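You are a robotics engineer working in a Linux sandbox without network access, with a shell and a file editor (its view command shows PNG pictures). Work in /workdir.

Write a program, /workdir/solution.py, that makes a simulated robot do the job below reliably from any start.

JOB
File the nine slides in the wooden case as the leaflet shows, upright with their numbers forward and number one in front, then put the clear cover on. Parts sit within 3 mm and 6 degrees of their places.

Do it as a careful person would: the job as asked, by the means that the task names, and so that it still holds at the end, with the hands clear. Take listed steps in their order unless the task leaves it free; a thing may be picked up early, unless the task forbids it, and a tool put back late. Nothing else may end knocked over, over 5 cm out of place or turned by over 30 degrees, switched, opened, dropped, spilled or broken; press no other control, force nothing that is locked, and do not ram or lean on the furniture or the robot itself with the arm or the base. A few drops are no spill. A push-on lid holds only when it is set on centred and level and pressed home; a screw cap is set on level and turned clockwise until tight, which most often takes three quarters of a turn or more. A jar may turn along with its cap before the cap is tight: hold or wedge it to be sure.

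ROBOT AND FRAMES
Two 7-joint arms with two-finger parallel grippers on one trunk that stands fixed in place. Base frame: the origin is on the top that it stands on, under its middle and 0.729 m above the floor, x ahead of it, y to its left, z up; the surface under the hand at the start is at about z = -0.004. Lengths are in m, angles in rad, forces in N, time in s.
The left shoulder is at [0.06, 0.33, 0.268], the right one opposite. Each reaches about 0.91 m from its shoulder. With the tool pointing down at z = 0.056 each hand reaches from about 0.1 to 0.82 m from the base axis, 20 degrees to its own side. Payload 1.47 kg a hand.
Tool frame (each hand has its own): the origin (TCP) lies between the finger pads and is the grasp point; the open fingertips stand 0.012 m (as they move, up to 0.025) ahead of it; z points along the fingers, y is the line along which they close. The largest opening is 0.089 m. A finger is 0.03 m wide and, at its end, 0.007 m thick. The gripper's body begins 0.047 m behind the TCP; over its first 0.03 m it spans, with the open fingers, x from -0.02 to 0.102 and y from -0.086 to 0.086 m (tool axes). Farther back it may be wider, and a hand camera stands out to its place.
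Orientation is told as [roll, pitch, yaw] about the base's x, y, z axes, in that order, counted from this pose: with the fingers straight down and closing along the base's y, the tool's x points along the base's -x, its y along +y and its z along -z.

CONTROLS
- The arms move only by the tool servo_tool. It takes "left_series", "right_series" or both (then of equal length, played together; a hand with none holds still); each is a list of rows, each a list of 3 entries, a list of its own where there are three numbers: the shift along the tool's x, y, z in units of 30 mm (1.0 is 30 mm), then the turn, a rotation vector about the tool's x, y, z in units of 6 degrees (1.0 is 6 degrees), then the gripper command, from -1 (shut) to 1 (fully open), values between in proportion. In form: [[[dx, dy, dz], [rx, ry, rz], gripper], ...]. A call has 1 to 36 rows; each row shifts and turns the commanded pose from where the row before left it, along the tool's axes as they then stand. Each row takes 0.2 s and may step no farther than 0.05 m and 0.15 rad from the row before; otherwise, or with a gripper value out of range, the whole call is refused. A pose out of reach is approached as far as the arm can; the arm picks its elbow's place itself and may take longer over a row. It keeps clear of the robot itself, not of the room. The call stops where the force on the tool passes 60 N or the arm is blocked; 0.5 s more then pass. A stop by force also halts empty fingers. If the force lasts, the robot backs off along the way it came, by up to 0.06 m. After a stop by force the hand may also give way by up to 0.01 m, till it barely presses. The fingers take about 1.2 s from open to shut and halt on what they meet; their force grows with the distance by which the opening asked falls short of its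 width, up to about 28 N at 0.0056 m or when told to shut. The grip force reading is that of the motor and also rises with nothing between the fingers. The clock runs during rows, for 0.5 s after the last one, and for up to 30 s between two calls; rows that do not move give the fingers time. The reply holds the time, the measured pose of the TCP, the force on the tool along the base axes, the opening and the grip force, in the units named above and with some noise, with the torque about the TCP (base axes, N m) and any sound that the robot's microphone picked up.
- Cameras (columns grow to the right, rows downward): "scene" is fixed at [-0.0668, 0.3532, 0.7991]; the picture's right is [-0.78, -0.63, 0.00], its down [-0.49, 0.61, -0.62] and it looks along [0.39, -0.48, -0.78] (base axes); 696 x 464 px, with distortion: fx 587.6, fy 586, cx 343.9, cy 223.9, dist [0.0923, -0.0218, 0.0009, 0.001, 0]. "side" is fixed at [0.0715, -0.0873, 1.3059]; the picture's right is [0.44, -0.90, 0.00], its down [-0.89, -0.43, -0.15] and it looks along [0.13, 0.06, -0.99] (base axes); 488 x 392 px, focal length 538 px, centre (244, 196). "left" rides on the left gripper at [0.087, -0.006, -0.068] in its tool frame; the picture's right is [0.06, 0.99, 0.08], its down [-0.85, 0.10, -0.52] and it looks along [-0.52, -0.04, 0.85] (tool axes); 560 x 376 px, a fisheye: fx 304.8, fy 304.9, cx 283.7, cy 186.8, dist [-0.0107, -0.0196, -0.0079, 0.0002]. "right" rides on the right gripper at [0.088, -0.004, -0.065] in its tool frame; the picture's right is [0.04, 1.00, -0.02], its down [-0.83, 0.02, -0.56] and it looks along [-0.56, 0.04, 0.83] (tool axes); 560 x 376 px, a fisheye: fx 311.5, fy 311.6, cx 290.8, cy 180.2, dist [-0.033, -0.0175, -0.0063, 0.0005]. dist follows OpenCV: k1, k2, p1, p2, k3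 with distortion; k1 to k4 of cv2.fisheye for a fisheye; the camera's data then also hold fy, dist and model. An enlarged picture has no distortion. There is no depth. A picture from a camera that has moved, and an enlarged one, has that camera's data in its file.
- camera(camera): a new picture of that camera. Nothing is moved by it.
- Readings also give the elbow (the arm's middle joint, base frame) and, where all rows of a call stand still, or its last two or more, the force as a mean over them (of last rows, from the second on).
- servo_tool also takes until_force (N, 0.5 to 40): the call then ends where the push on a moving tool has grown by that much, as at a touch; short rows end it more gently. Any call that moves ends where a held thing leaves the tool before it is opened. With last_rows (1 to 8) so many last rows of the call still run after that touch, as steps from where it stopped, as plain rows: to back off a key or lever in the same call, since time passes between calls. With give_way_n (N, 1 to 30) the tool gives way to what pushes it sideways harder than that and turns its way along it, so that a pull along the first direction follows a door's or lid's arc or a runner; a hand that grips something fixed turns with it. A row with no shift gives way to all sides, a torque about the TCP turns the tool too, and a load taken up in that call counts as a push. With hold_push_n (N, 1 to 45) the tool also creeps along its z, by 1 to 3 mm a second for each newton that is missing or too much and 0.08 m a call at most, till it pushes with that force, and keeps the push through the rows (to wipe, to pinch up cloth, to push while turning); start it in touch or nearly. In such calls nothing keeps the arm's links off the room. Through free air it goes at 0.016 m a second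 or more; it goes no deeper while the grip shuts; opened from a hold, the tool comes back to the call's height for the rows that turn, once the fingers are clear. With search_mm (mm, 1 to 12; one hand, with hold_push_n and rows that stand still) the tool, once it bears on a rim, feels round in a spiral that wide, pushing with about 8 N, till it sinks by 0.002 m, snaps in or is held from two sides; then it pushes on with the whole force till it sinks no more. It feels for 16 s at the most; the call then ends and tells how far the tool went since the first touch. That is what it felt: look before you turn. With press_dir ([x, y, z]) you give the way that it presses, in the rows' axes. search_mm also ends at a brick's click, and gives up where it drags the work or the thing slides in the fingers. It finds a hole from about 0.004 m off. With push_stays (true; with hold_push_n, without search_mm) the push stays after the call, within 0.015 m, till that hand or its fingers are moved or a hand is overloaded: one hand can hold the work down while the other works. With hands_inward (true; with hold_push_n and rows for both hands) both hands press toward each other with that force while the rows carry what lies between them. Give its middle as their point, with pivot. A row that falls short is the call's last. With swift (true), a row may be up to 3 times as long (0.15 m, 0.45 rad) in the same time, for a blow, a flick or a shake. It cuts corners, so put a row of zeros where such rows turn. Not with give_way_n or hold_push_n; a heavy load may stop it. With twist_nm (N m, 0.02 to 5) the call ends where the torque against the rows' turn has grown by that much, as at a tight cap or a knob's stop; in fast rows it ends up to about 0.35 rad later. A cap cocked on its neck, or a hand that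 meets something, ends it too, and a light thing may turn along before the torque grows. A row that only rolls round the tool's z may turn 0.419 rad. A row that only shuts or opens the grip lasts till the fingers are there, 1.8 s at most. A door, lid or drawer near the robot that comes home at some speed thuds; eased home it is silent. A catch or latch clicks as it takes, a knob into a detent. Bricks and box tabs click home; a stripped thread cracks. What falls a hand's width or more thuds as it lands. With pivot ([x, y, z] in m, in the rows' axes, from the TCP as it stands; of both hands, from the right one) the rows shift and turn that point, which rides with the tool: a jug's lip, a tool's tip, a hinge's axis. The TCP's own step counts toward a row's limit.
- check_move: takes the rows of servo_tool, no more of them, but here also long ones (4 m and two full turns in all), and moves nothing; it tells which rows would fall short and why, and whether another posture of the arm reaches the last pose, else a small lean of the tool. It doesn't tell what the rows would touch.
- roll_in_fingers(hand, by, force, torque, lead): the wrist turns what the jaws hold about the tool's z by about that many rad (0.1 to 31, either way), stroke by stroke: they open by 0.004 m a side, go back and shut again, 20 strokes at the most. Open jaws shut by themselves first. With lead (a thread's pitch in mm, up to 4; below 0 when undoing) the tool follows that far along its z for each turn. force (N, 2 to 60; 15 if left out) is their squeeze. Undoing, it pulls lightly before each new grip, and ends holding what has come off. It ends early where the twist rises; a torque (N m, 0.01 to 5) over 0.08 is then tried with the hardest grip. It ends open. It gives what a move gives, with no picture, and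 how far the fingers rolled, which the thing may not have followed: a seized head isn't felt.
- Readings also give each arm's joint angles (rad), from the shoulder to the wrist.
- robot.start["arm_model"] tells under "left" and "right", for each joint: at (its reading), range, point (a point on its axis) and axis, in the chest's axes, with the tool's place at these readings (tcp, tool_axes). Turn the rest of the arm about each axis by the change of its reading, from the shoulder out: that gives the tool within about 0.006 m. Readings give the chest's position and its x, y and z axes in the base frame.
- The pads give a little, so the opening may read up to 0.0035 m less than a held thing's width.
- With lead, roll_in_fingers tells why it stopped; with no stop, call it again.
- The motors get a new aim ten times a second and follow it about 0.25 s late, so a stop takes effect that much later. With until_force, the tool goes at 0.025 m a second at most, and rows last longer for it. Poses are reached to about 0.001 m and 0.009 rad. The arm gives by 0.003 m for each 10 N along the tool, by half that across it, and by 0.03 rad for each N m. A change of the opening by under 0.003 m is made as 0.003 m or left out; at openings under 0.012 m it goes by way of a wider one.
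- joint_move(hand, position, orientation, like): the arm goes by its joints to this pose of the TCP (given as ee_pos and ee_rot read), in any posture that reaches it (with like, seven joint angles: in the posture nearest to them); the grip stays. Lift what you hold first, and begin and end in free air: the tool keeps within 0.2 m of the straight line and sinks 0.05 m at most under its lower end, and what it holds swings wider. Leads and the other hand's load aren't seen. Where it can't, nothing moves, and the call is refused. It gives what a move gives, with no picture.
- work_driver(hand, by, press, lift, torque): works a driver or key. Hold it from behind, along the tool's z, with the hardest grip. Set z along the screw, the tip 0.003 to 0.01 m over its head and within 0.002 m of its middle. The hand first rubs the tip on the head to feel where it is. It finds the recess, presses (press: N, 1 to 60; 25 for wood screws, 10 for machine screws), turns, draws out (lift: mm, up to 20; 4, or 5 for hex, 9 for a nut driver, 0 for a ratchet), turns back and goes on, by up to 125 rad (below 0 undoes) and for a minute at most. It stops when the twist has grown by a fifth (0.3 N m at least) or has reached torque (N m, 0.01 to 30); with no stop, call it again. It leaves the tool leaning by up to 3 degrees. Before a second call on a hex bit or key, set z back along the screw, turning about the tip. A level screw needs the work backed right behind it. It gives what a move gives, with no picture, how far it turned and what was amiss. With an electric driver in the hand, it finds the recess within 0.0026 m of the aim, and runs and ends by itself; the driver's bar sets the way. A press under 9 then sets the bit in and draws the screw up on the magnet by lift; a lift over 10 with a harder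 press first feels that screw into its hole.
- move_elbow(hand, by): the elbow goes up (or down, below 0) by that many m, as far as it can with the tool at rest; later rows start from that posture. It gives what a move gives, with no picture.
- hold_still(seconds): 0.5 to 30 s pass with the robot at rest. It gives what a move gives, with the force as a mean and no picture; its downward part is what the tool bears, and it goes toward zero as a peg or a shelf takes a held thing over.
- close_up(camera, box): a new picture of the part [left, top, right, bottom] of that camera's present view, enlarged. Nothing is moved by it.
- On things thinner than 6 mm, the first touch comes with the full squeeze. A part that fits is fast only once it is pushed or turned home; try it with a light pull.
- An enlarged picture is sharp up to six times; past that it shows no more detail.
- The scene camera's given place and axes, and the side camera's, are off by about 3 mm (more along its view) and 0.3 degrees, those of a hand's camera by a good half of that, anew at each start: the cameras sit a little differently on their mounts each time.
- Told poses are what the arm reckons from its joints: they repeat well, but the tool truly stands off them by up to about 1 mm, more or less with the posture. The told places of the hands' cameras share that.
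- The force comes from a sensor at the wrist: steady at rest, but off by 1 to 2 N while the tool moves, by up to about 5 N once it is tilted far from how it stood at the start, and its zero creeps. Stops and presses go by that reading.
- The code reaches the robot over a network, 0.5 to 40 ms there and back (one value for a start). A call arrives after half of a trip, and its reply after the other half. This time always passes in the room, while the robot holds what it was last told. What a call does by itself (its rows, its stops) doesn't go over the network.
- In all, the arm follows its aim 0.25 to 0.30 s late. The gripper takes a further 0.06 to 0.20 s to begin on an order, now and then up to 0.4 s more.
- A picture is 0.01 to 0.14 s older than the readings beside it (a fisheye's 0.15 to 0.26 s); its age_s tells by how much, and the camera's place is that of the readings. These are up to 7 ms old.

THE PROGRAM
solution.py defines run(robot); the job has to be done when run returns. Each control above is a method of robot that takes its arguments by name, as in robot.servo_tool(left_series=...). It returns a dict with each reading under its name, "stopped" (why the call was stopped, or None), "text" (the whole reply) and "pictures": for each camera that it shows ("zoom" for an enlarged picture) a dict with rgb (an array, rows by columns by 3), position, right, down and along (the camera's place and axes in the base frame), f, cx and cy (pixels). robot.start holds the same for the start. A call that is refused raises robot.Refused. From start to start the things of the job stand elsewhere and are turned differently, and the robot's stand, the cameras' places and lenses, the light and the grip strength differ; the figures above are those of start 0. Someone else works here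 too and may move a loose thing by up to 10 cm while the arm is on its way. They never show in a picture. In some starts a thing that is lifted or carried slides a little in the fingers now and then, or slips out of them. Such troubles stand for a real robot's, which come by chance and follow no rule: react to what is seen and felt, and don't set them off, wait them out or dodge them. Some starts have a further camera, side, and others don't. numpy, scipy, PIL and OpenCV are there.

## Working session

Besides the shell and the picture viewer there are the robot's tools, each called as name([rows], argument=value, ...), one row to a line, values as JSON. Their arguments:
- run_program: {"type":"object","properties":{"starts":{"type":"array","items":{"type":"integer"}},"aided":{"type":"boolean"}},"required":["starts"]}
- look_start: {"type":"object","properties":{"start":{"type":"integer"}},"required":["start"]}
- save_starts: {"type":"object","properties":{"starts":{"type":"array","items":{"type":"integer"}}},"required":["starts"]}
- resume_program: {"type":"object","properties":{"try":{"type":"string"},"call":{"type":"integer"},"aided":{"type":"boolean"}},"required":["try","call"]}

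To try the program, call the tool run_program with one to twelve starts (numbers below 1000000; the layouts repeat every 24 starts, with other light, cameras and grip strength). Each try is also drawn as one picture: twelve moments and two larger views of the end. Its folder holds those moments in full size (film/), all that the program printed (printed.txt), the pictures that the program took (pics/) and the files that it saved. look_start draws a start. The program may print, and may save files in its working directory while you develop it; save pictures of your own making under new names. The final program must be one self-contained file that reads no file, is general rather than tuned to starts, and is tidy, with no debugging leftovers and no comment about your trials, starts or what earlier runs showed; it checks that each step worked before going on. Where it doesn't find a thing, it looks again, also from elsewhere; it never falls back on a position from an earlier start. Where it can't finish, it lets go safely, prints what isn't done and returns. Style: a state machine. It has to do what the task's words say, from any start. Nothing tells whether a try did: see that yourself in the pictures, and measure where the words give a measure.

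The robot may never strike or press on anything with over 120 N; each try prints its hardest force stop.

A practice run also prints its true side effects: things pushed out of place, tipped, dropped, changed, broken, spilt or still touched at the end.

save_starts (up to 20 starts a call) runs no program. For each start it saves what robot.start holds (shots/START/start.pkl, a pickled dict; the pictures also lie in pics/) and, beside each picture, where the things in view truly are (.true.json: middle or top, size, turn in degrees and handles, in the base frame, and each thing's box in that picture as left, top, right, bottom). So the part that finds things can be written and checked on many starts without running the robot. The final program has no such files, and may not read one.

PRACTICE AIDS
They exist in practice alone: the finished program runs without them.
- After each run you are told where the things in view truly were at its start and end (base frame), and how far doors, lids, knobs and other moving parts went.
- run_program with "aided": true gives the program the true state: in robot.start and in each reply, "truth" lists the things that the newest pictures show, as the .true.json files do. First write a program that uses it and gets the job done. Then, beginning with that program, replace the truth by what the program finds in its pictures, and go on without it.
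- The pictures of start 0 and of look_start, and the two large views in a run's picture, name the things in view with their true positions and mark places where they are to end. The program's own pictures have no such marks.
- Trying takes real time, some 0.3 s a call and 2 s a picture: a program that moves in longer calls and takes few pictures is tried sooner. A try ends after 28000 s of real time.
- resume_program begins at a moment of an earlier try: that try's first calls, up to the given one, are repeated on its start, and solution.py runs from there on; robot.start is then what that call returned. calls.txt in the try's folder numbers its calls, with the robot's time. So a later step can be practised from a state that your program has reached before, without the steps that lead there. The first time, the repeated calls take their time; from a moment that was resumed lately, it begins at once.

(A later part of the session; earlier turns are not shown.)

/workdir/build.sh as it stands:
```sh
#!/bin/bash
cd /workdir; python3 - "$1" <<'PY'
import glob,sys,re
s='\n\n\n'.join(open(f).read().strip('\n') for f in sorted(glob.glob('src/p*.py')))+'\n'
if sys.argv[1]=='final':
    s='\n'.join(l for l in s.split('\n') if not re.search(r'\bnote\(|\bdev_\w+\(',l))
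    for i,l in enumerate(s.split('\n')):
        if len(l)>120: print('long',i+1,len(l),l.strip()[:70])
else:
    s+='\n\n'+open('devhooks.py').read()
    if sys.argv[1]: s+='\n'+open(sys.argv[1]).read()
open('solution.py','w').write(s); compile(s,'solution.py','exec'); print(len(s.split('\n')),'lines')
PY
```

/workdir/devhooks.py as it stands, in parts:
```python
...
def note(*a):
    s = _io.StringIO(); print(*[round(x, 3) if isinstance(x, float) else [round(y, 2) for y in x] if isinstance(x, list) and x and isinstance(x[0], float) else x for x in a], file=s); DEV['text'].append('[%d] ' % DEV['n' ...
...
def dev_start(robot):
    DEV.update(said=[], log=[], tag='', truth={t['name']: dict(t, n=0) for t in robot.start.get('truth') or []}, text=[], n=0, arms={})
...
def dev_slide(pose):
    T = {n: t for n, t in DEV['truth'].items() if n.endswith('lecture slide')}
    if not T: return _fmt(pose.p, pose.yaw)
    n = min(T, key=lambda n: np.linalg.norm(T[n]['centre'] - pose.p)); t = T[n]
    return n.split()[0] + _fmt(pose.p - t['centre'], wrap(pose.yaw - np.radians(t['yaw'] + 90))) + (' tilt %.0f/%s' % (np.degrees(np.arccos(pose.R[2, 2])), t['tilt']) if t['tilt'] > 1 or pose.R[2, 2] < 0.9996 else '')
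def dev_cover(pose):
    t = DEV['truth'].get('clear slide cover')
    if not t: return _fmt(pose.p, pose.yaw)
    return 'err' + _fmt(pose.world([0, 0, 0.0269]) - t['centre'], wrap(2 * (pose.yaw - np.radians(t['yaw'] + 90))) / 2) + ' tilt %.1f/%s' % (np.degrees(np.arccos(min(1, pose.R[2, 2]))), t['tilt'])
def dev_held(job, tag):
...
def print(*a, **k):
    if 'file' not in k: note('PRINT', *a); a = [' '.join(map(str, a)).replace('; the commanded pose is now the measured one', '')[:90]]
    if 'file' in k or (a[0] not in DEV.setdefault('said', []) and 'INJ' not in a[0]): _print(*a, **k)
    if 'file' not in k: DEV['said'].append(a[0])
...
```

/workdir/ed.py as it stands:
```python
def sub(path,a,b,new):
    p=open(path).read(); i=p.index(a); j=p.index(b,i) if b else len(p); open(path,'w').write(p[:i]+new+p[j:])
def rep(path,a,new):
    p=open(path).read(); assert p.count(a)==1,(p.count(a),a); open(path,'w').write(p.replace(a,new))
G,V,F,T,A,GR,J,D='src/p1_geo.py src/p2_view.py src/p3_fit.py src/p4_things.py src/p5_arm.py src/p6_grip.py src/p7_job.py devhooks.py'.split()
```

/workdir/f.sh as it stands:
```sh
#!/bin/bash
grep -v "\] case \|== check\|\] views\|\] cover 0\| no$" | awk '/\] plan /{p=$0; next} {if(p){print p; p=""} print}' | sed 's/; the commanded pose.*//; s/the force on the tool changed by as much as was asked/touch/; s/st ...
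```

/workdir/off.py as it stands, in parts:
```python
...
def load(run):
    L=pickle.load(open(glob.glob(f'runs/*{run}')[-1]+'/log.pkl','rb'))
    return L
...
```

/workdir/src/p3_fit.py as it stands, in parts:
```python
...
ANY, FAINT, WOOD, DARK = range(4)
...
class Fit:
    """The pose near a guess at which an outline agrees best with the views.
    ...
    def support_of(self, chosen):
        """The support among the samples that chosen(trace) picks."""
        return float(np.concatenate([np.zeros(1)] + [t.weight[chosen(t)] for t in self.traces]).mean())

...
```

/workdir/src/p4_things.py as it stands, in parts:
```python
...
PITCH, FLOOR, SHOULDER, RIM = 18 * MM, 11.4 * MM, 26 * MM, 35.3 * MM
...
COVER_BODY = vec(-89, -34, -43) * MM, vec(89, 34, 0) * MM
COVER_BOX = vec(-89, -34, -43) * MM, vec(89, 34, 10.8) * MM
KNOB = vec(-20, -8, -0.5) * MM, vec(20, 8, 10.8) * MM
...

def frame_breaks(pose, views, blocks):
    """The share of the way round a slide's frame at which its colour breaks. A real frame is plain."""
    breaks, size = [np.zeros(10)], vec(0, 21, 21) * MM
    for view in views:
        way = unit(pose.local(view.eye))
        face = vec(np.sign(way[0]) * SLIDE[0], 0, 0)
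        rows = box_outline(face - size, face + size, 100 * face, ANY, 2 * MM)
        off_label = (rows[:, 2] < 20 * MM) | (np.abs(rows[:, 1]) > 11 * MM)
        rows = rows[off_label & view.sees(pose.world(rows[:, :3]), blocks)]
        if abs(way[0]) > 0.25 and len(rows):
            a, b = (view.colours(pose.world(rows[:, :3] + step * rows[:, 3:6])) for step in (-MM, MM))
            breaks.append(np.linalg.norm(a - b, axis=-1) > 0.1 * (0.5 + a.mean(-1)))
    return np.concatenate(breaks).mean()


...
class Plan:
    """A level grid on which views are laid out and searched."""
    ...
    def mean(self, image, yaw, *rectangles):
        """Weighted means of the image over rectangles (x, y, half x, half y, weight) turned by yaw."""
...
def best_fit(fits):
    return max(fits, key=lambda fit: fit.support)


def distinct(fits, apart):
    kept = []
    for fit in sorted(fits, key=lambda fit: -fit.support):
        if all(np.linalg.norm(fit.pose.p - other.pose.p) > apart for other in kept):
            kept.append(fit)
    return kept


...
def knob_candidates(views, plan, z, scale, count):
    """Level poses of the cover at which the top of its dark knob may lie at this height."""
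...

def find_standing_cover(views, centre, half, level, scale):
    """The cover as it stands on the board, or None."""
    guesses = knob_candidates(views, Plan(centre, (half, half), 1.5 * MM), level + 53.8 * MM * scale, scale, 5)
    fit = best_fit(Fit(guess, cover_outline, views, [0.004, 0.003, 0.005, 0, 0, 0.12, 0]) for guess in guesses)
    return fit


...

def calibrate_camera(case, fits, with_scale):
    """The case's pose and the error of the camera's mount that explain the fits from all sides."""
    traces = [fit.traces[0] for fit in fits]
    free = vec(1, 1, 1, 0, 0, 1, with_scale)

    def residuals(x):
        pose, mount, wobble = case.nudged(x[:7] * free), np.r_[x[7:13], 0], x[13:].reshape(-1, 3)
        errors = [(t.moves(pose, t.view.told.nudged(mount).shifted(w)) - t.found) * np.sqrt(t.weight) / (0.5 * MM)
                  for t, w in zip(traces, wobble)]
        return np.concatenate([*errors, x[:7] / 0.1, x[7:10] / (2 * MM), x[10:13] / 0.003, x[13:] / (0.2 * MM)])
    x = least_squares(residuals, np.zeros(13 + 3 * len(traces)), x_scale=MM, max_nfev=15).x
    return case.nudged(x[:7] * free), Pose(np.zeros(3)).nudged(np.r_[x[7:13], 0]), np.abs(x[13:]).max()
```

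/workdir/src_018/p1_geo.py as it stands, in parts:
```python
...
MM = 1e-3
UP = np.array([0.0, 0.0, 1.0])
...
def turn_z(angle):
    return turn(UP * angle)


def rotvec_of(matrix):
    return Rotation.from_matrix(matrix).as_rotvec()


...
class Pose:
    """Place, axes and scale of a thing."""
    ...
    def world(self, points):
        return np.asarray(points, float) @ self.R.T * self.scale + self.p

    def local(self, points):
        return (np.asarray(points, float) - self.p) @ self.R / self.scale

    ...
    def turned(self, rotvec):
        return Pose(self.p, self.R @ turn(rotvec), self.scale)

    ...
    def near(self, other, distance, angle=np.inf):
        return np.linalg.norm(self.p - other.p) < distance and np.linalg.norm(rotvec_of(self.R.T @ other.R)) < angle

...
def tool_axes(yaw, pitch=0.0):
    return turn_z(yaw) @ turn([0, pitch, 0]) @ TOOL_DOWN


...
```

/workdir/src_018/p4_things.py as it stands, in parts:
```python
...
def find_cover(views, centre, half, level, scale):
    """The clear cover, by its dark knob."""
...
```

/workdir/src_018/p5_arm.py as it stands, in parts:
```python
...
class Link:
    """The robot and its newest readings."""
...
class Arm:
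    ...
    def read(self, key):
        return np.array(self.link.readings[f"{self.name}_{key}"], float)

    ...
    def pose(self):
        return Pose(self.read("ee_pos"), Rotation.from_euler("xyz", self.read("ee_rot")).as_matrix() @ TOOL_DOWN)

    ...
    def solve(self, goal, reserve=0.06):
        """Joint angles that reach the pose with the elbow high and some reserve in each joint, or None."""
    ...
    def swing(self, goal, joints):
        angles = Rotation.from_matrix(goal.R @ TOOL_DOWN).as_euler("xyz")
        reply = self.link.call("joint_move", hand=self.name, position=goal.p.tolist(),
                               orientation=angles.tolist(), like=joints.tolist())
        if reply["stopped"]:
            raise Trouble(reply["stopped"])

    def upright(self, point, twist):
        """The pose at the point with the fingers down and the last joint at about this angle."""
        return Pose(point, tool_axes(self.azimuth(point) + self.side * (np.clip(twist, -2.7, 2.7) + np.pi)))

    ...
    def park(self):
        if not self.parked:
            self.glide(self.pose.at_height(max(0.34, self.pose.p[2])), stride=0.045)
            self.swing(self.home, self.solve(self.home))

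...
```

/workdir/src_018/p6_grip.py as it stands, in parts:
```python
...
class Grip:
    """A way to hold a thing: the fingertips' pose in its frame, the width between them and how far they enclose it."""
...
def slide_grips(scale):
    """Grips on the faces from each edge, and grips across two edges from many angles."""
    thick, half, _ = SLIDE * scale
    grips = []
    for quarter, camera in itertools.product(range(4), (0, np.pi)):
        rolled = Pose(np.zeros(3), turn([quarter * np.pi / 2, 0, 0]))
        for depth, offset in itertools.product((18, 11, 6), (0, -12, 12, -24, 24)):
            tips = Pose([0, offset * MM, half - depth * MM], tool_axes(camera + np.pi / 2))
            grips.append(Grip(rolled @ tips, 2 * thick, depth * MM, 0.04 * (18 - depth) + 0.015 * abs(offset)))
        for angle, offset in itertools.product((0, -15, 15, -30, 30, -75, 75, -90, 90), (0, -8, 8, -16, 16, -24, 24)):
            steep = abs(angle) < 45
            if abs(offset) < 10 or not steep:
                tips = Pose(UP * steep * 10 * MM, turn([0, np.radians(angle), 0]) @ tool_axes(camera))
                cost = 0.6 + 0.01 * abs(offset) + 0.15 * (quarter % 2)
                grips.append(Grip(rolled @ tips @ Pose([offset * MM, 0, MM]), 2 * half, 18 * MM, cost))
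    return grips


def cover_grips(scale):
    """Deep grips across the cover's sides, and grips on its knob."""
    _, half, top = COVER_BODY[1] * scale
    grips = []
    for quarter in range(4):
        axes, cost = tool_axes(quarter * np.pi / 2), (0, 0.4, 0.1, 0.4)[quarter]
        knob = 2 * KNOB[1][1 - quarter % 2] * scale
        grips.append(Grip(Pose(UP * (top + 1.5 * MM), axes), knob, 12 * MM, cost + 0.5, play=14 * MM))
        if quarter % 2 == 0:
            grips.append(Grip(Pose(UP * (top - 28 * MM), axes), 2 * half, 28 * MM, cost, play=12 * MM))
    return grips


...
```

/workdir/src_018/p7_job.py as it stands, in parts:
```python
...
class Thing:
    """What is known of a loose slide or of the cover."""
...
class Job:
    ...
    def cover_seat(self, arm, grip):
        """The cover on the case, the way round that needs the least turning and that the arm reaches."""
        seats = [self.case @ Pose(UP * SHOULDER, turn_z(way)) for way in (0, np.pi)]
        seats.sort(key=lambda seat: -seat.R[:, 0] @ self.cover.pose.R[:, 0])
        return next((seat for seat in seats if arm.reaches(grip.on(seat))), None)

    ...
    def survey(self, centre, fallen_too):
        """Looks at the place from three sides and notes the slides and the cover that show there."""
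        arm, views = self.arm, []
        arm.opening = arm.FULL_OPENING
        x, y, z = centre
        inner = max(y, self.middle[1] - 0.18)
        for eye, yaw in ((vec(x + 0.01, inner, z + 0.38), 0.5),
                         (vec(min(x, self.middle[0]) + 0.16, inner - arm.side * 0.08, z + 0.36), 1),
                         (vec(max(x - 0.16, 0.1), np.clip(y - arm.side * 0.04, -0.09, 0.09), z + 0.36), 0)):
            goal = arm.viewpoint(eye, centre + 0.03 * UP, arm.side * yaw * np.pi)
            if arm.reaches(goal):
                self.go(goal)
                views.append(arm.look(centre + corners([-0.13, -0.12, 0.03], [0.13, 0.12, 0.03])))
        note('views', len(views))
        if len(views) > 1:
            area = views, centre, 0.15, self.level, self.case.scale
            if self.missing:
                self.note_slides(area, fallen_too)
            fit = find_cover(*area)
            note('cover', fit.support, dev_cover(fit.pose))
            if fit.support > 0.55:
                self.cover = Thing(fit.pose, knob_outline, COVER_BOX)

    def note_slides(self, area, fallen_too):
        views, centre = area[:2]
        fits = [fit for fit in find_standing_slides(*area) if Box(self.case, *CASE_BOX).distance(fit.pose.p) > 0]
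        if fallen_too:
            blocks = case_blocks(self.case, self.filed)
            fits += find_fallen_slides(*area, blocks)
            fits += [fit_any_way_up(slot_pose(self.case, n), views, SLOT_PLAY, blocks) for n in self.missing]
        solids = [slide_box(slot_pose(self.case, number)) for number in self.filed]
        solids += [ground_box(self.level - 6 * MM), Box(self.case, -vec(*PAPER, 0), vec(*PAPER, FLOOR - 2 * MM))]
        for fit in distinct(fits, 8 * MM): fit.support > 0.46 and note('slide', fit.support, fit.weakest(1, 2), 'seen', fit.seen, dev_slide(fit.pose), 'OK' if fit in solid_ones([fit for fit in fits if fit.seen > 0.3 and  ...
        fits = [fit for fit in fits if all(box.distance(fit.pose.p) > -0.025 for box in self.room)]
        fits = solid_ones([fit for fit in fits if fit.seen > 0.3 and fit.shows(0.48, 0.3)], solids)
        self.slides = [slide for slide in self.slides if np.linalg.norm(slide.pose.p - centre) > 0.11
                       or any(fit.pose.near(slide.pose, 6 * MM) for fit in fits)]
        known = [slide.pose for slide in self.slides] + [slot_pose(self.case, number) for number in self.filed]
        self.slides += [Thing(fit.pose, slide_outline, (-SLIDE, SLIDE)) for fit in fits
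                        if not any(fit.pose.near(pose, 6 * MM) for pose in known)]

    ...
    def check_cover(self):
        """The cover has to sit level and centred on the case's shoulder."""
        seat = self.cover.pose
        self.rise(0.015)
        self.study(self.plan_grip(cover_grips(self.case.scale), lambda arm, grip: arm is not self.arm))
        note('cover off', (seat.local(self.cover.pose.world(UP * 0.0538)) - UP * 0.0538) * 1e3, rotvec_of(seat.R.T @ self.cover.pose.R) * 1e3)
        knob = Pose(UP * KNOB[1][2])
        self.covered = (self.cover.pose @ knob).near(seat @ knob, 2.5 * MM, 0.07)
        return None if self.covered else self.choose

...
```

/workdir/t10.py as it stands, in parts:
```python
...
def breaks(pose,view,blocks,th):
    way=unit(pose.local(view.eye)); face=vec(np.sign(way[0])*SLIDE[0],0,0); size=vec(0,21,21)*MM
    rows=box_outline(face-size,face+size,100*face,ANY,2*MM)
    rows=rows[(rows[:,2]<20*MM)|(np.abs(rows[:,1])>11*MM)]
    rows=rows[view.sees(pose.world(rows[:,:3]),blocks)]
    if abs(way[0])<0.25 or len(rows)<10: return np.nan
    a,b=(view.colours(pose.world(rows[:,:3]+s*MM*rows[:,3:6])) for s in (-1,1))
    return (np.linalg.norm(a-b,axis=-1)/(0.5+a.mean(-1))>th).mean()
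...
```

View /workdir/runs/020_start103/film.png

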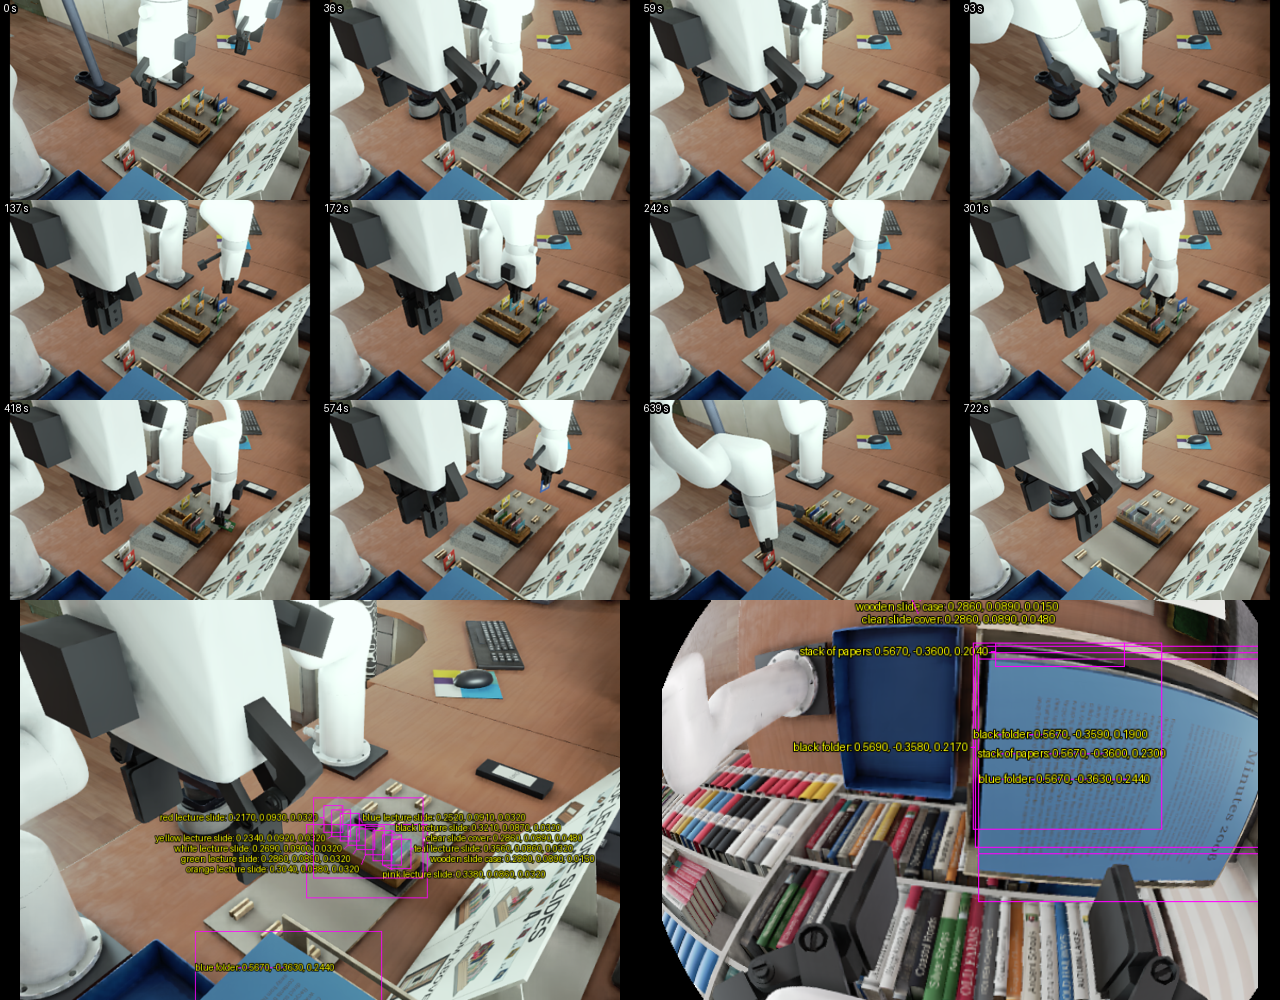

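```bash
cd /workdir && cat t11.py t9.py off.py show.py; cat e3.py | head -20; diff src_018/p4_things.py src/p4_things.py | grep '^<'
```

```text
exec(open('t9.py').read().split("if __name__")[0])
def rep(f,t):
    P=f.pose; return '%.2f knob %.2f body %.2f n%d %s tilt %.0f'%(f.support,f.support_of(lambda tr:tr.kinds==DARK),f.support_of(lambda tr:tr.kinds==FAINT),len(f.traces),(P.world([0,0,-0.0161])-t['centre'])*1e3,np.degrees(np.arccos(P.R[2,2])))
for run,lo,cnt in (('019_start25',930,4),('019_start10',880,4),('019_start47',770,1),('013_start1',560,2)):
    k=0
    for n,c,ls,filed in surveys(run):
        if n<lo or k>=cnt: continue
        k+=1; views=[view(l) for l in ls]; case=true_case(ls[-1]); area=views,c,0.15,case.p[2],case.scale; t=ls[-1]['truth']['clear slide cover']
        t0=time.time(); f=find_standing_cover(*area); g,knobs,fits=find_fallen_cover(*area)
        print(run,n,'off',(t['centre']-c)[:2],t['tilt'],'\n   S',rep(f,t),'\n   F',rep(g,t),'%.0fs'%(time.time()-t0),[('%.2f/%.0f'%(k.support,np.linalg.norm(k.pose.p-t['centre'])*1e3)) for k in knobs[:5]])
exec(open('off.py').read())
import re
note=lambda *a:None
def surveys(run):
    L=load(run); N=open(f'runs/{run}/notes.txt').read().split('\n'); filed=[]
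    for i,l in enumerate(N):
        if '] check ' in l and i+1<len(N) and '] label' in N[i+1] and 'PRINT' not in N[i+2] and 'check' not in N[i+2]: filed=filed+[int(N[i+1].split()[2])]
        if '== survey' in l:
            n=int(l.split(']')[0][1:]); c=np.array(l.split('[')[2].split(']')[0].split(),float)
            m=[int(k.split(']')[0][1:]) for k in N[i:] if '] views' in k]
            if not m: continue
            ls=[k for k in L if n<k['n']<=m[0]]
            if len(ls)>1 and n>80: yield n,c,ls,filed
if __name__=='__main__':
  out=[]
  for run in sys.argv[2:]:
    k=0
    for n,c,ls,filed in surveys(run):
        if len(set(filed))>=9 or k>=8: continue
        k+=1
        views=[view(l) for l in ls]; case=true_case(ls[-1]); c[2]=case.p[2]; area=views,c,0.15,case.p[2],case.scale
        blocks=case_blocks(case,filed)
        fits=[f for f in find_standing_slides(*area) if Box(case,*CASE_BOX).distance(f.pose.p)>0]+find_fallen_slides(*area,blocks)
        T={a:t for a,t in ls[-1]['truth'].items() if a.endswith('lecture slide')}
        for f in distinct([f for f in fits if f.seen>0.3 and f.shows(0.42,0.25)],8*MM):
            a=min(T,key=lambda a:np.linalg.norm(T[a]['centre']-f.pose.p)); d=np.linalg.norm(T[a]['centre']-f.pose.p)
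            out.append(dict(run=run,n=n,ns=[l['n'] for l in ls],filed=filed,p=f.pose.p,R=f.pose.R,s=f.pose.scale,support=f.support,weak=f.weakest(1,2),name=a,d=d,tilt=T[a]['tilt']))
  pickle.dump(out,open(sys.argv[1],'wb'))
import pickle,glob,sys,time
from mont import mont
for f in sorted(glob.glob('src/p*.py')): exec(compile(open(f).read(),f,'exec'))
np.set_printoptions(suppress=True,linewidth=200,precision=2)
def load(run):
    L=pickle.load(open(glob.glob(f'runs/*{run}')[-1]+'/log.pkl','rb'))
    return L
def view(l,corr=None):
    p=dict(l['pic']); p['rgb']=cv2.imdecode(p['jpg'],1)[...,::-1]; h=l['hand']; r=l['read']
    if h not in('left','right'): return View(p)
    tool=Pose(r[h+'_ee_pos'],Rotation.from_euler('xyz',r[h+'_ee_rot']).as_matrix()@TOOL_DOWN)
    v=View(p,corr or (Pose(*l['corr']) if l['corr'] else Pose(np.zeros(3))),finger_boxes(tool,r[h+'_grip_width'],2.5*MM)); v.tool=tool; v.bgr=p['rgb'][...,::-1].copy(); v.l=l; v.width=r[h+'_grip_width']
    return v
def true_case(l):
    t=l['truth']['wooden slide case']; s=t['size'][1]/0.198
    return Pose([*t['centre'][:2],(t['foot_top_z'][0]+t['centre'][2]-0.018*s+t['foot_top_z'][1]-0.036*s)/3],turn_z(np.radians(t['yaw']+90)),s)
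def draw(fit,k=1):
    out=[]
    for t in fit.traces:
        im=cv2.resize(t.view.bgr,None,fx=k,fy=k,interpolation=cv2.INTER_CUBIC)
        u=(t.view.project(fit.pose.world(t.points))+0.5)*k-0.5
        for p,w in zip(u,t.weight): cv2.circle(im,(int(p[0]*16),int(p[1]*16)),20,(0,int(255*w),int(255*(1-w))),-1,cv2.LINE_AA,4)
        out.append(im)
    return out
exec(open('off.py').read())
ims=[]
for a in sys.argv[2:]:
    run,ns=a.split(':'); L={l['n']:l for l in load(run)}
    for n in ns.split(','): ims.append(view(L[int(n)]).bgr)
H=300; ims=[cv2.resize(i,(int(i.shape[1]*H/i.shape[0]),H),interpolation=cv2.INTER_AREA)[:,:420] for i in ims]
ims=[np.pad(i,((0,0),(0,420-i.shape[1]),(0,0))) for i in ims]
while len(ims)%4: ims.append(ims[0]*0)
cv2.imwrite(sys.argv[1],np.vstack([np.hstack(ims[i:i+4]) for i in range(0,len(ims),4)]))
from ed import *
rep(F,"ANY, WOOD, DARK = range(3)","ANY, FAINT, WOOD, DARK = range(4)")
sub(F,"            contrast = np.choose(","            self.strength = np.maximum",'''            size = np.linalg.norm(step, axis=-1)
            contrast = np.choose(self.kinds[:, None],
                                 [size, 2 * size, 1.5 * (step[..., 0] - step[..., 2]), -1.7 * step.mean(-1)])
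''')
rep(T,'''# Case and cover: origin under the middle, x from the front to the back.
''','''# Case: origin under the middle, x from the front to the back. Cover: origin at the foot of its knob.
''')
sub(T,"COVER_BODY = ","\n# The digits",'''COVER_BODY = vec(-89, -34, -43) * MM, vec(89, 34, 0) * MM
COVER_BOX = vec(-89, -34, -43) * MM, vec(89, 34, 10.8) * MM
KNOB = vec(-20, -8, -0.5) * MM, vec(20, 8, 10.8) * MM
''')
rep(T,'''def slide_box(''','''def case_ribs(case):
    """The cores of the ribs between the slots."""
    return [Box(case.turned(UP * side) @ Pose([slot_x(number + 0.5), 0, 0]), *RIB)
            for side in (0, np.pi) for number in range(10)]


def slide_box(''')
< # Case and cover: origin under the middle, x from the front to the back.
< COVER_BODY = vec(-89, -34, 0) * MM, vec(89, 34, 43) * MM
< COVER_BOX = vec(-89, -34, 0) * MM, vec(89, 34, 53.8) * MM
< KNOB = vec(-20, -8, 42.5) * MM, vec(20, 8, 53.8) * MM
<     if patch[8:-8, 8:-8].std() < 0.06 * (patch.mean() + 0.2):
< def find_cover(views, centre, half, level, scale):
<     """The clear cover, by its dark knob."""
<     plan = Plan(centre, (half, half), 1.5 * MM)
<     laid = [plan.picture(view, level + KNOB[1][2] * scale) for view in views]
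<     x, y, _ = KNOB[1] * scale
<         sides = [(0, y + 0.005, x, 0.003), (0, -y - 0.005, x, 0.003), (x + 0.005, 0, 0.003, y), (-x - 0.005, 0, 0.003, y)]
<     guesses = plan.best(score_at, np.radians(np.arange(-90, 90, 7.5)), 5, 0.015, level)
<     fits = [Fit(Pose(p, turn_z(yaw), scale), knob_outline, views, [0.004, 0.003, 0.005, 0, 0, 0.12, 0]) for p, yaw in guesses]
<     return max(fits, key=lambda fit: fit.support * (len(fit.traces) > 1))
```

```bash
cd /workdir && cp solution.py /workdir/final_018.py && python3 t11.py 2>&1 | cut -c1-200; grep -c "no longer where" runs/01[78]_*/notes.txt | grep -v ":0"
```

```text
019_start25 933 off [ 0.01 -0.07] 155 
   S 0.27 knob 0.34 body 0.22 n3 [ 56.64 118.02   2.17] tilt 0 
   F 0.36 knob 0.51 body 0.25 n3 [-75.81 123.22   2.32] tilt 107 6s ['0.47/120', '0.42/119', '0.41/131', '0.40/137', '0.39/139']
019_start25 948 off [ 0.01 -0.29] 155 
   S 0.14 knob 0.17 body 0.12 n3 [-60.27 163.08  -1.1 ] tilt 0 
   F 0.51 knob 0.49 body 0.53 n3 [ 44.83 126.38  -4.13] tilt 47 6s ['0.35/149', '0.29/436', '0.26/220', '0.25/235', '0.22/385']
019_start25 971 off [ 0.02 -0.13] 155 
   S 0.27 knob 0.33 body 0.22 n3 [-68.25 120.58   5.38] tilt 0 
   F 0.37 knob 0.33 body 0.39 n3 [-68.13 109.52 -25.86] tilt 37 6s ['0.48/129', '0.45/123', '0.40/131', '0.35/141', '0.34/125']
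019_start25 984 off [ 0.01 -0.29] 155 
   S 0.13 knob 0.14 body 0.11 n3 [-66.   164.05  -0.63] tilt 0 
   F 0.34 knob 0.39 body 0.26 n3 [149.81 423.98 -24.98] tilt 91 5s ['0.32/397', '0.28/437', '0.27/237', '0.26/221', '0.24/420']
019_start10 884 off [-0.01 -0.11] 155 
   S 0.15 knob 0.16 body 0.14 n3 [ 51.4  145.96   1.38] tilt 0 
   F 0.31 knob 0.44 body 0.22 n3 [ 57.43 152.94  37.49] tilt 158 6s ['0.43/161', '0.37/159', '0.36/155', '0.31/163', '0.25/152']
019_start10 901 off [-0.01 -0.31] 155 
   S 0.18 knob 0.21 body 0.14 n3 [151.03 242.4    1.86] tilt 0 
   F 0.38 knob 0.41 body 0.35 n3 [ 84.66 163.69 -22.56] tilt 101 6s ['0.32/288', '0.20/204', '0.18/219', '0.17/302', '0.17/234']
019_start10 916 off [-0.01  0.01] 155 
   S 0.26 knob 0.46 body 0.07 n3 [-28.77 139.42  -6.72] tilt 0 
   F 0.53 knob 0.43 body 0.61 n3 [ 39.36 147.9   16.68] tilt 53 6s ['0.54/138', '0.30/158', '0.26/135', '0.26/92', '0.25/166']
019_start10 931 off [-0.01 -0.15] 155 
   S 0.17 knob 0.15 body 0.18 n3 [ 12.46 144.58  -2.61] tilt 0 
   F 0.34 knob 0.57 body 0.18 n3 [ 18.2  152.36 -10.78] tilt 89 7s ['0.40/150', '0.37/189', '0.35/165', '0.32/156', '0.32/167']
019_start47 774 off [ 0.01 -0.02] 0 
   S 0.68 knob 0.91 body 0.51 n3 [0.52 0.29 0.73] tilt 0 
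   F 0.70 knob 0.92 body 0.55 n3 [0.5  0.4  0.75] tilt 1 7s ['0.94/16', '0.56/90', '0.50/110', '0.47/95', '0.46/96']
```

```bash
cd /workdir && for r in runs/019_*; do echo "## $r"; grep "PRINT" $r/notes.txt | sed 's/; the commanded pose.*//; s/PRINT //' | cut -c1-70 | awk '{n=$1; $1=""; if($0!=p) printf "%s%s |", n, $0; p=$0}' | cut -c1-1100; echo; done
```

```text
## runs/019_start10
[227] insert_slide: INJ 6 0.7 |[317] insert_slide: INJ 5 0.1 |[403] insert_slide: INJ 4 1.0 |[491] insert_slide: INJ 3 0.5 |[531] hand_over: the other hand cannot take the slide |[882] put_cover: INJ cover 0.6 |[1034] Not done: the cover is not on the case. |

## runs/019_start21
[99] insert_slide: INJ 9 0.7 |[240] insert_slide: INJ 8 0.4 |[322] insert_slide: INJ 7 0.3 |[399] insert_slide: joint_move was refused: it found no way there; not |[407] put_back: joint_move was refused: it found no way there; nothing |[511] Not done: these slides are not filed: 1 2 3 4 5 6 7 |[511] Not done: the cover is not on the case. |

## runs/019_start25
[105] insert_slide: INJ 9 0.3 |[120] read_slide: no grip reaches it |[220] take_slide: it is no longer where it was |[279] insert_slide: INJ 8 0.8 |[319] take_slide: the fingers did not get hold of it |[454] insert_slide: INJ 7 0.3 |[571] insert_slide: INJ 5 1.0 |[729] insert_slide: INJ 2 0.2 |[847] insert_slide: INJ 1 0.5 |[931] put_cover: INJ cover 0.6 |[970] take_cover: it is no longer where it was |[1117] Not done: the cover is not on the case. |

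## runs/019_start32
[99] insert_slide: INJ 9 0.2 |[229] insert_slide: INJ 8 0.7 |[283] take_slide: the fingers did not get hold of it |[350] insert_slide: INJ 7 0.5 |[390] take_slide: the fingers did not get hold of it |[503] insert_slide: INJ 6 0.2 |[632] take_slide: the fingers did not get hold of it |[672] insert_slide: INJ 3 0.9 |[766] insert_slide: INJ 2 0.9 |[815] hand_over: the other hand cannot take the slide |[1289] Not done: these slides are not filed: 1 2 |[1289] Not done: the cover is not on the case. |

## runs/019_start33
[100] insert_slide: INJ 9 0.2 |[186] take_slide: stopped in row 5 (right hand): the held thing left t |[310] insert_slide: INJ 7 0.7 |[377] insert_slide: INJ 6 0.6 |[458] check_slide: slide 6 does not stand in its slot |[492] hand_over: the other hand cannot take the slide |[983] Not done: these slides are not filed: 1 2 3 4 5 6 |[983] Not done: the cover is not on the case. |

## runs/019_start47
[128] insert_slide: INJ 9 0.5 |[206] check_slide: slide 9 does not stand in its slot |[315] insert_slide: INJ 7 0.7 |[496] insert_slide: INJ 3 0.3 |[585] insert_slide: INJ 2 0.4 |[669] insert_slide: INJ 1 0.1 |[703] take_slide: the fingers did not get hold of it |[772] put_cover: INJ cover 0.5 |
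```

```bash
cd /workdir && cat > e4.py <<'EOF'
from ed import *
# ---- cover
sub(T,"def find_standing_cover(","def calibrate_camera(",'''def find_cover(views, centre, half, level, scale, fallen_too):
    """The cover as it stands on the board, or else as it leans on something. None if it does not show."""
    def plain(fit):
        return len(fit.traces) > 1 and fit.support > 0.35 and fit.support_of(lambda trace: trace.kinds == DARK) > 0.6
    plan, height = Plan(centre, (half, half), 1.5 * MM), np.ptp(COVER_BOX, axis=0)[2] * scale
    fits = [Fit(guess, cover_outline, views, [0.004, 0.003, 0.005, 0, 0, 0.12, 0])
            for guess in knob_candidates(views, plan, level + height, scale, 5)]
    if fallen_too and not any(map(plain, fits)):
        knobs = [Fit(guess, knob_outline, views, [0.004, 0.004, 0.007, 0.4, 0.3, 0.12, 0])
                 for z in np.arange(0.045, 0.125, 0.012) for guess in knob_candidates(views, plan, level + z, scale, 3)]
        fits = [Fit(knob.pose.turned([roll, 0, 0]), cover_outline, views, [0.003, 0.004, 0.004, 0.17, 0.12, 0.07, 0],
                    reach=0.01) for knob in distinct(knobs, 0.02)[:3] for roll in np.linspace(-0.6, 0.6, 5)]
    note('cover', best_fit(fits).support, best_fit(fits).support_of(lambda trace: trace.kinds == DARK), dev_cover(best_fit(fits).pose))
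    return best_fit(filter(plain, fits))


''')
rep(T,"    return max(fits, key=lambda fit: fit.support)","    return max(fits, key=lambda fit: fit.support, default=None)")
rep(T,'''def frame_breaks(pose, views, blocks):
    """The share of the way round a slide's frame at which its colour breaks. A real frame is plain."""''',
'''def has_plain_frame(pose, views, blocks):
    """Whether the colour seldom breaks on the way round a slide's frame, which tells it from a chance pattern."""''')
rep(T,"    return np.concatenate(breaks).mean()","    note('breaks', np.concatenate(breaks).mean(), dev_slide(pose))\n    return np.concatenate(breaks).mean() < 0.18")
sub(GR,"    _, half, top = COVER_BODY","    return grips\n\n\ndef case_solids",'''    grips = []
    for quarter in range(4):
        axes, cost = tool_axes(quarter * np.pi / 2), (0, 0.4, 0.1, 0.4)[quarter]
        knob = 2 * KNOB[1][1 - quarter % 2] * scale
        grips.append(Grip(Pose(UP * 1.5 * MM, axes), knob, 12 * MM, cost + 0.5, play=14 * MM))
        if quarter % 2 == 0:
            grips.append(Grip(Pose(-UP * 28 * MM, axes), 2 * COVER_BODY[1][1] * scale, 28 * MM, cost, play=12 * MM))
''')
rep(J,"self.case @ Pose(UP * SHOULDER, turn_z(way))","self.case @ Pose(UP * (SHOULDER - COVER_BODY[0][2]), turn_z(way))")
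sub(J,"            fit = find_cover(*area)","    def note_slides",'''            fit = find_cover(*area, fallen_too and not self.missing)
            if fit:
                self.cover = Thing(fit.pose, knob_outline, COVER_BOX)

''')
sub(J,"        note('cover off'","        return None if self.covered",'''        note('cover off', seat.local(self.cover.pose.p) * 1e3, rotvec_of(seat.R.T @ self.cover.pose.R) * 1e3)
        top = Pose(UP * KNOB[1][2])
        self.covered = (self.cover.pose @ top).near(seat @ top, 2.5 * MM, 0.07)
''')
rep(D,"pose.world([0, 0, 0.0269])","pose.world([0, 0, -0.0161])")
EOF
python3 e4.py && ./build.sh && grep -n "" runs/019_start21/notes.txt | sed -n '/\[38[0-9]\]/,/\[408\]/p' | cut -d: -f2- | W=220 ./f.sh | head -40
```

```text
1818 lines
[380] == insert_slide t=619 left
[380] == hand_over t=619 left
[380] meeting [0.33 0.1 0.13] 0.003 [ 0. 0. 30.84] [ 0.07 -0.13 -0.01 2.82 1.43 1.18 0.5 ] [ 0.29 -0.02 0.65 2.44 1.23 0.41 2.99]
[388] fit [0.91, 0.84] 0.841 seen 0.707 green(-0.4 0.3 -0.5 | -179.7) tilt 43/137
[388] label 7 [0.22 0.2 ]
[392] at grip [0. 0.42 0.17] [-0.15 -2.25 -2.97] 0.452
[393] shut 0.003
[395] == insert_slide t=640 right
[399] REFUSED joint_move was refused: it found no way there; nothing moved
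[399] PRINT insert_slide: joint_move was refused: it found no way there; nothing moved
[399] == recover t=648 right
[401] == insert_slide t=650 right
[403] REFUSED joint_move was refused: it found no way there; nothing moved
[403] PRINT insert_slide: joint_move was refused: it found no way there; nothing moved
[403] == recover t=652 right
[405] == put_back t=654 right
[407] REFUSED joint_move was refused: it found no way there; nothing moved
[407] PRINT put_back: joint_move was refused: it found no way there; nothing moved
[407] == recover t=656 right
[409] == put_back t=657 right
[411] REFUSED joint_move was refused: it found no way there; nothing moved
[411] PRINT put_back: joint_move was refused: it found no way there; nothing moved
[411] == recover t=659 right
[413] == put_back t=661 right
[415] REFUSED joint_move was refused: it found no way there; nothing moved
[415] PRINT put_back: joint_move was refused: it found no way there; nothing moved
[415] == recover t=663 right
[417] == put_back t=664 right
[419] REFUSED joint_move was refused: it found no way there; nothing moved
[419] PRINT put_back: joint_move was refused: it found no way there; nothing moved
[419] == recover t=666 right
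[421] == put_back t=668 right
[423] REFUSED joint_move was refused: it found no way there; nothing moved
[423] PRINT put_back: joint_move was refused: it found no way there; nothing moved
[423] == recover t=670 right
[425] == put_back t=672 right
[427] REFUSED joint_move was refused: it found no way there; nothing moved
[427] PRINT put_back: joint_move was refused: it found no way there; nothing moved
[427] == recover t=673 right
[429] == put_back t=675 right
```

```bash
cd /workdir && sed -n '385,408p' runs/019_start21/calls.txt | cut -c1-330; grep "meeting" runs/019_start21/notes.txt
```

```text
385 628.5 s close_up
386 629.5 s servo_tool
387 630.5 s hold_still
388 630.6 s close_up
389 632.3 s servo_tool
390 633.2 s servo_tool
391 634.4 s servo_tool
392 636.1 s servo_tool
393 637.5 s servo_tool
394 638.7 s servo_tool
395 640.2 s servo_tool
396 641.8 s servo_tool
397 645.6 s joint_move
398 648.4 s servo_tool
399 649.4 s hold_still
400 650.2 s servo_tool
401 652.0 s servo_tool
402 653.0 s hold_still
403 653.8 s servo_tool
404 655.5 s servo_tool
405 656.6 s hold_still
406 657.4 s servo_tool
407 659.1 s servo_tool
408 660.1 s hold_still
[189] meeting [0.33 0.1  0.13] 0.003 [ 0.    0.   30.84] [ 0.14 -0.24 -0.    2.83  1.38  1.05  0.64] [ 1.   -0.01 -0.05  2.42  0.84  0.41  0.22]
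[273] meeting [0.33 0.1  0.13] 0.003 [ 0.    0.   30.84] [ 1.06  0.03 -0.1   2.42  1.25  0.38  1.41] [ 0.38 -0.45  0.01  2.82  0.97  0.75 -0.34]
[380] meeting [0.33 0.1  0.13] 0.003 [ 0.    0.   30.84] [ 0.07 -0.13 -0.01  2.82  1.43  1.18  0.5 ] [ 0.29 -0.02  0.65  2.44  1.23  0.41  2.99]
```

```bash
cd /workdir && cat > /tmp/probe.py <<'EOF'

def run(robot):
    import pickle
    dev_start(robot)
    if 'arm_model' not in robot.start: robot.start['arm_model']=pickle.load(open('/workdir/shots/21/start.pkl','rb'))['arm_model']
    link=Link(robot); a=Arm(link,'right',[]); a.opening=0
    print(a.pose.p,a.read('ee_rot'),a.joints,a.read('elbow'))
    here=a.pose
    for tw in (-2.5,-1,0,1):
        after=a.upright(here.p,tw)
        try:
            a.swing(after,a.solve(after)); print('ok',tw,a.joints); break
        except Trouble as e: print(tw,a.solve(after),str(e)[-30:])
    try: a.park(); print('parked',a.joints)
    except Trouble as e: print('park',e)
EOF
./build.sh /tmp/probe.py
```

```text
1834 lines
```

resume_program(try="019_start21", call=398, aided=true)

```text
start 21: the program ran to its end; ended at 655 s after 7 calls; force stops 0; side effects: wj slide green is still touched; picture: runs/021_start21/film.png
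truly, at the start (base frame, m): wooden slide case middle [0.262, 0.107, 0.015], turned -83.0 degrees; red lecture slide middle [0.294, 0.281, 0.021], turned -71.0 degrees; yellow lecture slide middle [0.375, -0.092, 0.021], turned -65.0 degrees; blue lecture slide middle [0.187, 0.192, 0.021], turned -84.0 degrees; white lecture slide middle [0.303, 0.208, 0.021], turned -94.0 degrees; green lecture slide middle [0.259, 0.288, 0.021], turned -90.0 degrees; orange lecture slide middle [0.241, 0.205, 0.021], turned 97.0 degrees; black lecture slide middle [0.196, 0.27, 0.021], turned -88.0 degrees; pink lecture slide middle [0.277, -0.135, 0.021], turned 92.0 degrees; teal lecture slide middle [0.219, -0.126, 0.021], turned 96.0 degrees; clear slide cover middle [0.278, -0.012, 0.023], turned 84.0 degrees; lecture slide leaflet middle [0.515, 0.093, 0.124], turned -90.0 degrees; disc player play key middle [0.537, 0.386, 0.031], slid to -0.0 (shut 0.0, open 0.002); blue folder middle [0.601, -0.283, 0.243], turned -83.0 degrees; stack of papers middle [0.6, -0.282, 0.229], turned -83.0 degrees; black folder middle [0.597, -0.28, 0.215], turned -83.0 degrees
truly, at the end (base frame, m): wooden slide case middle [0.262, 0.107, 0.015], turned -83.0 degrees; red lecture slide middle [0.315, 0.285, 0.009], turned -83.0 degrees; yellow lecture slide middle [0.375, -0.092, 0.021], turned -65.0 degrees; blue lecture slide middle [0.187, 0.192, 0.021], turned -84.0 degrees; white lecture slide middle [0.303, 0.208, 0.021], turned -94.0 degrees; green lecture slide middle [0.44, -0.319, 0.389], turned -90.0 degrees; orange lecture slide middle [0.241, 0.205, 0.021], turned 97.0 degrees; black lecture slide middle [0.239, 0.272, 0.009], turned 6.0 degrees; pink lecture slide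 middle [0.314, 0.114, 0.032], turned -83.0 degrees; teal lecture slide middle [0.331, 0.116, 0.032], turned -83.0 degrees; clear slide cover middle [0.278, -0.012, 0.023], turned 84.0 degrees; blue folder middle [0.601, -0.283, 0.243], turned -83.0 degrees; stack of papers middle [0.6, -0.282, 0.229], turned -83.0 degrees; black folder middle [0.597, -0.28, 0.215], turned -83.0 degrees; stack of papers middle [0.6, -0.281, 0.202], turned -84.0 degrees; stack of papers middle [0.6, -0.283, 0.144], turned -84.0 degrees
truly, parts that move: disc player play key slides from 0 (shut) to 2 (open) mm: -0 at the start, -0 to -0 on the way, -0 at the end
[0.29 0.11 0.14] [0.   0.   0.65] [ 3.06 -0.66 -1.8   2.01 -0.73  1.09 -2.19] [ 0.25 -0.29
-2.5 [ 1.09  0.2  -0.    2.06  0.    0.88 -2.5 ] nd no way there; nothing moved
-1 [ 1.09  0.2  -0.    2.06  0.    0.88 -1.  ] nd no way there; nothing moved
0 [ 1.09  0.2  -0.    2.06  0.    0.88 -0.  ] nd no way there; nothing moved
1 [ 1.09  0.2  -0.    2.06  0.    0.88  1.  ] nd no way there; nothing moved
parked [ 0.05 -0.28 -0.02  1.78 -0.    1.65 -1.54]
```

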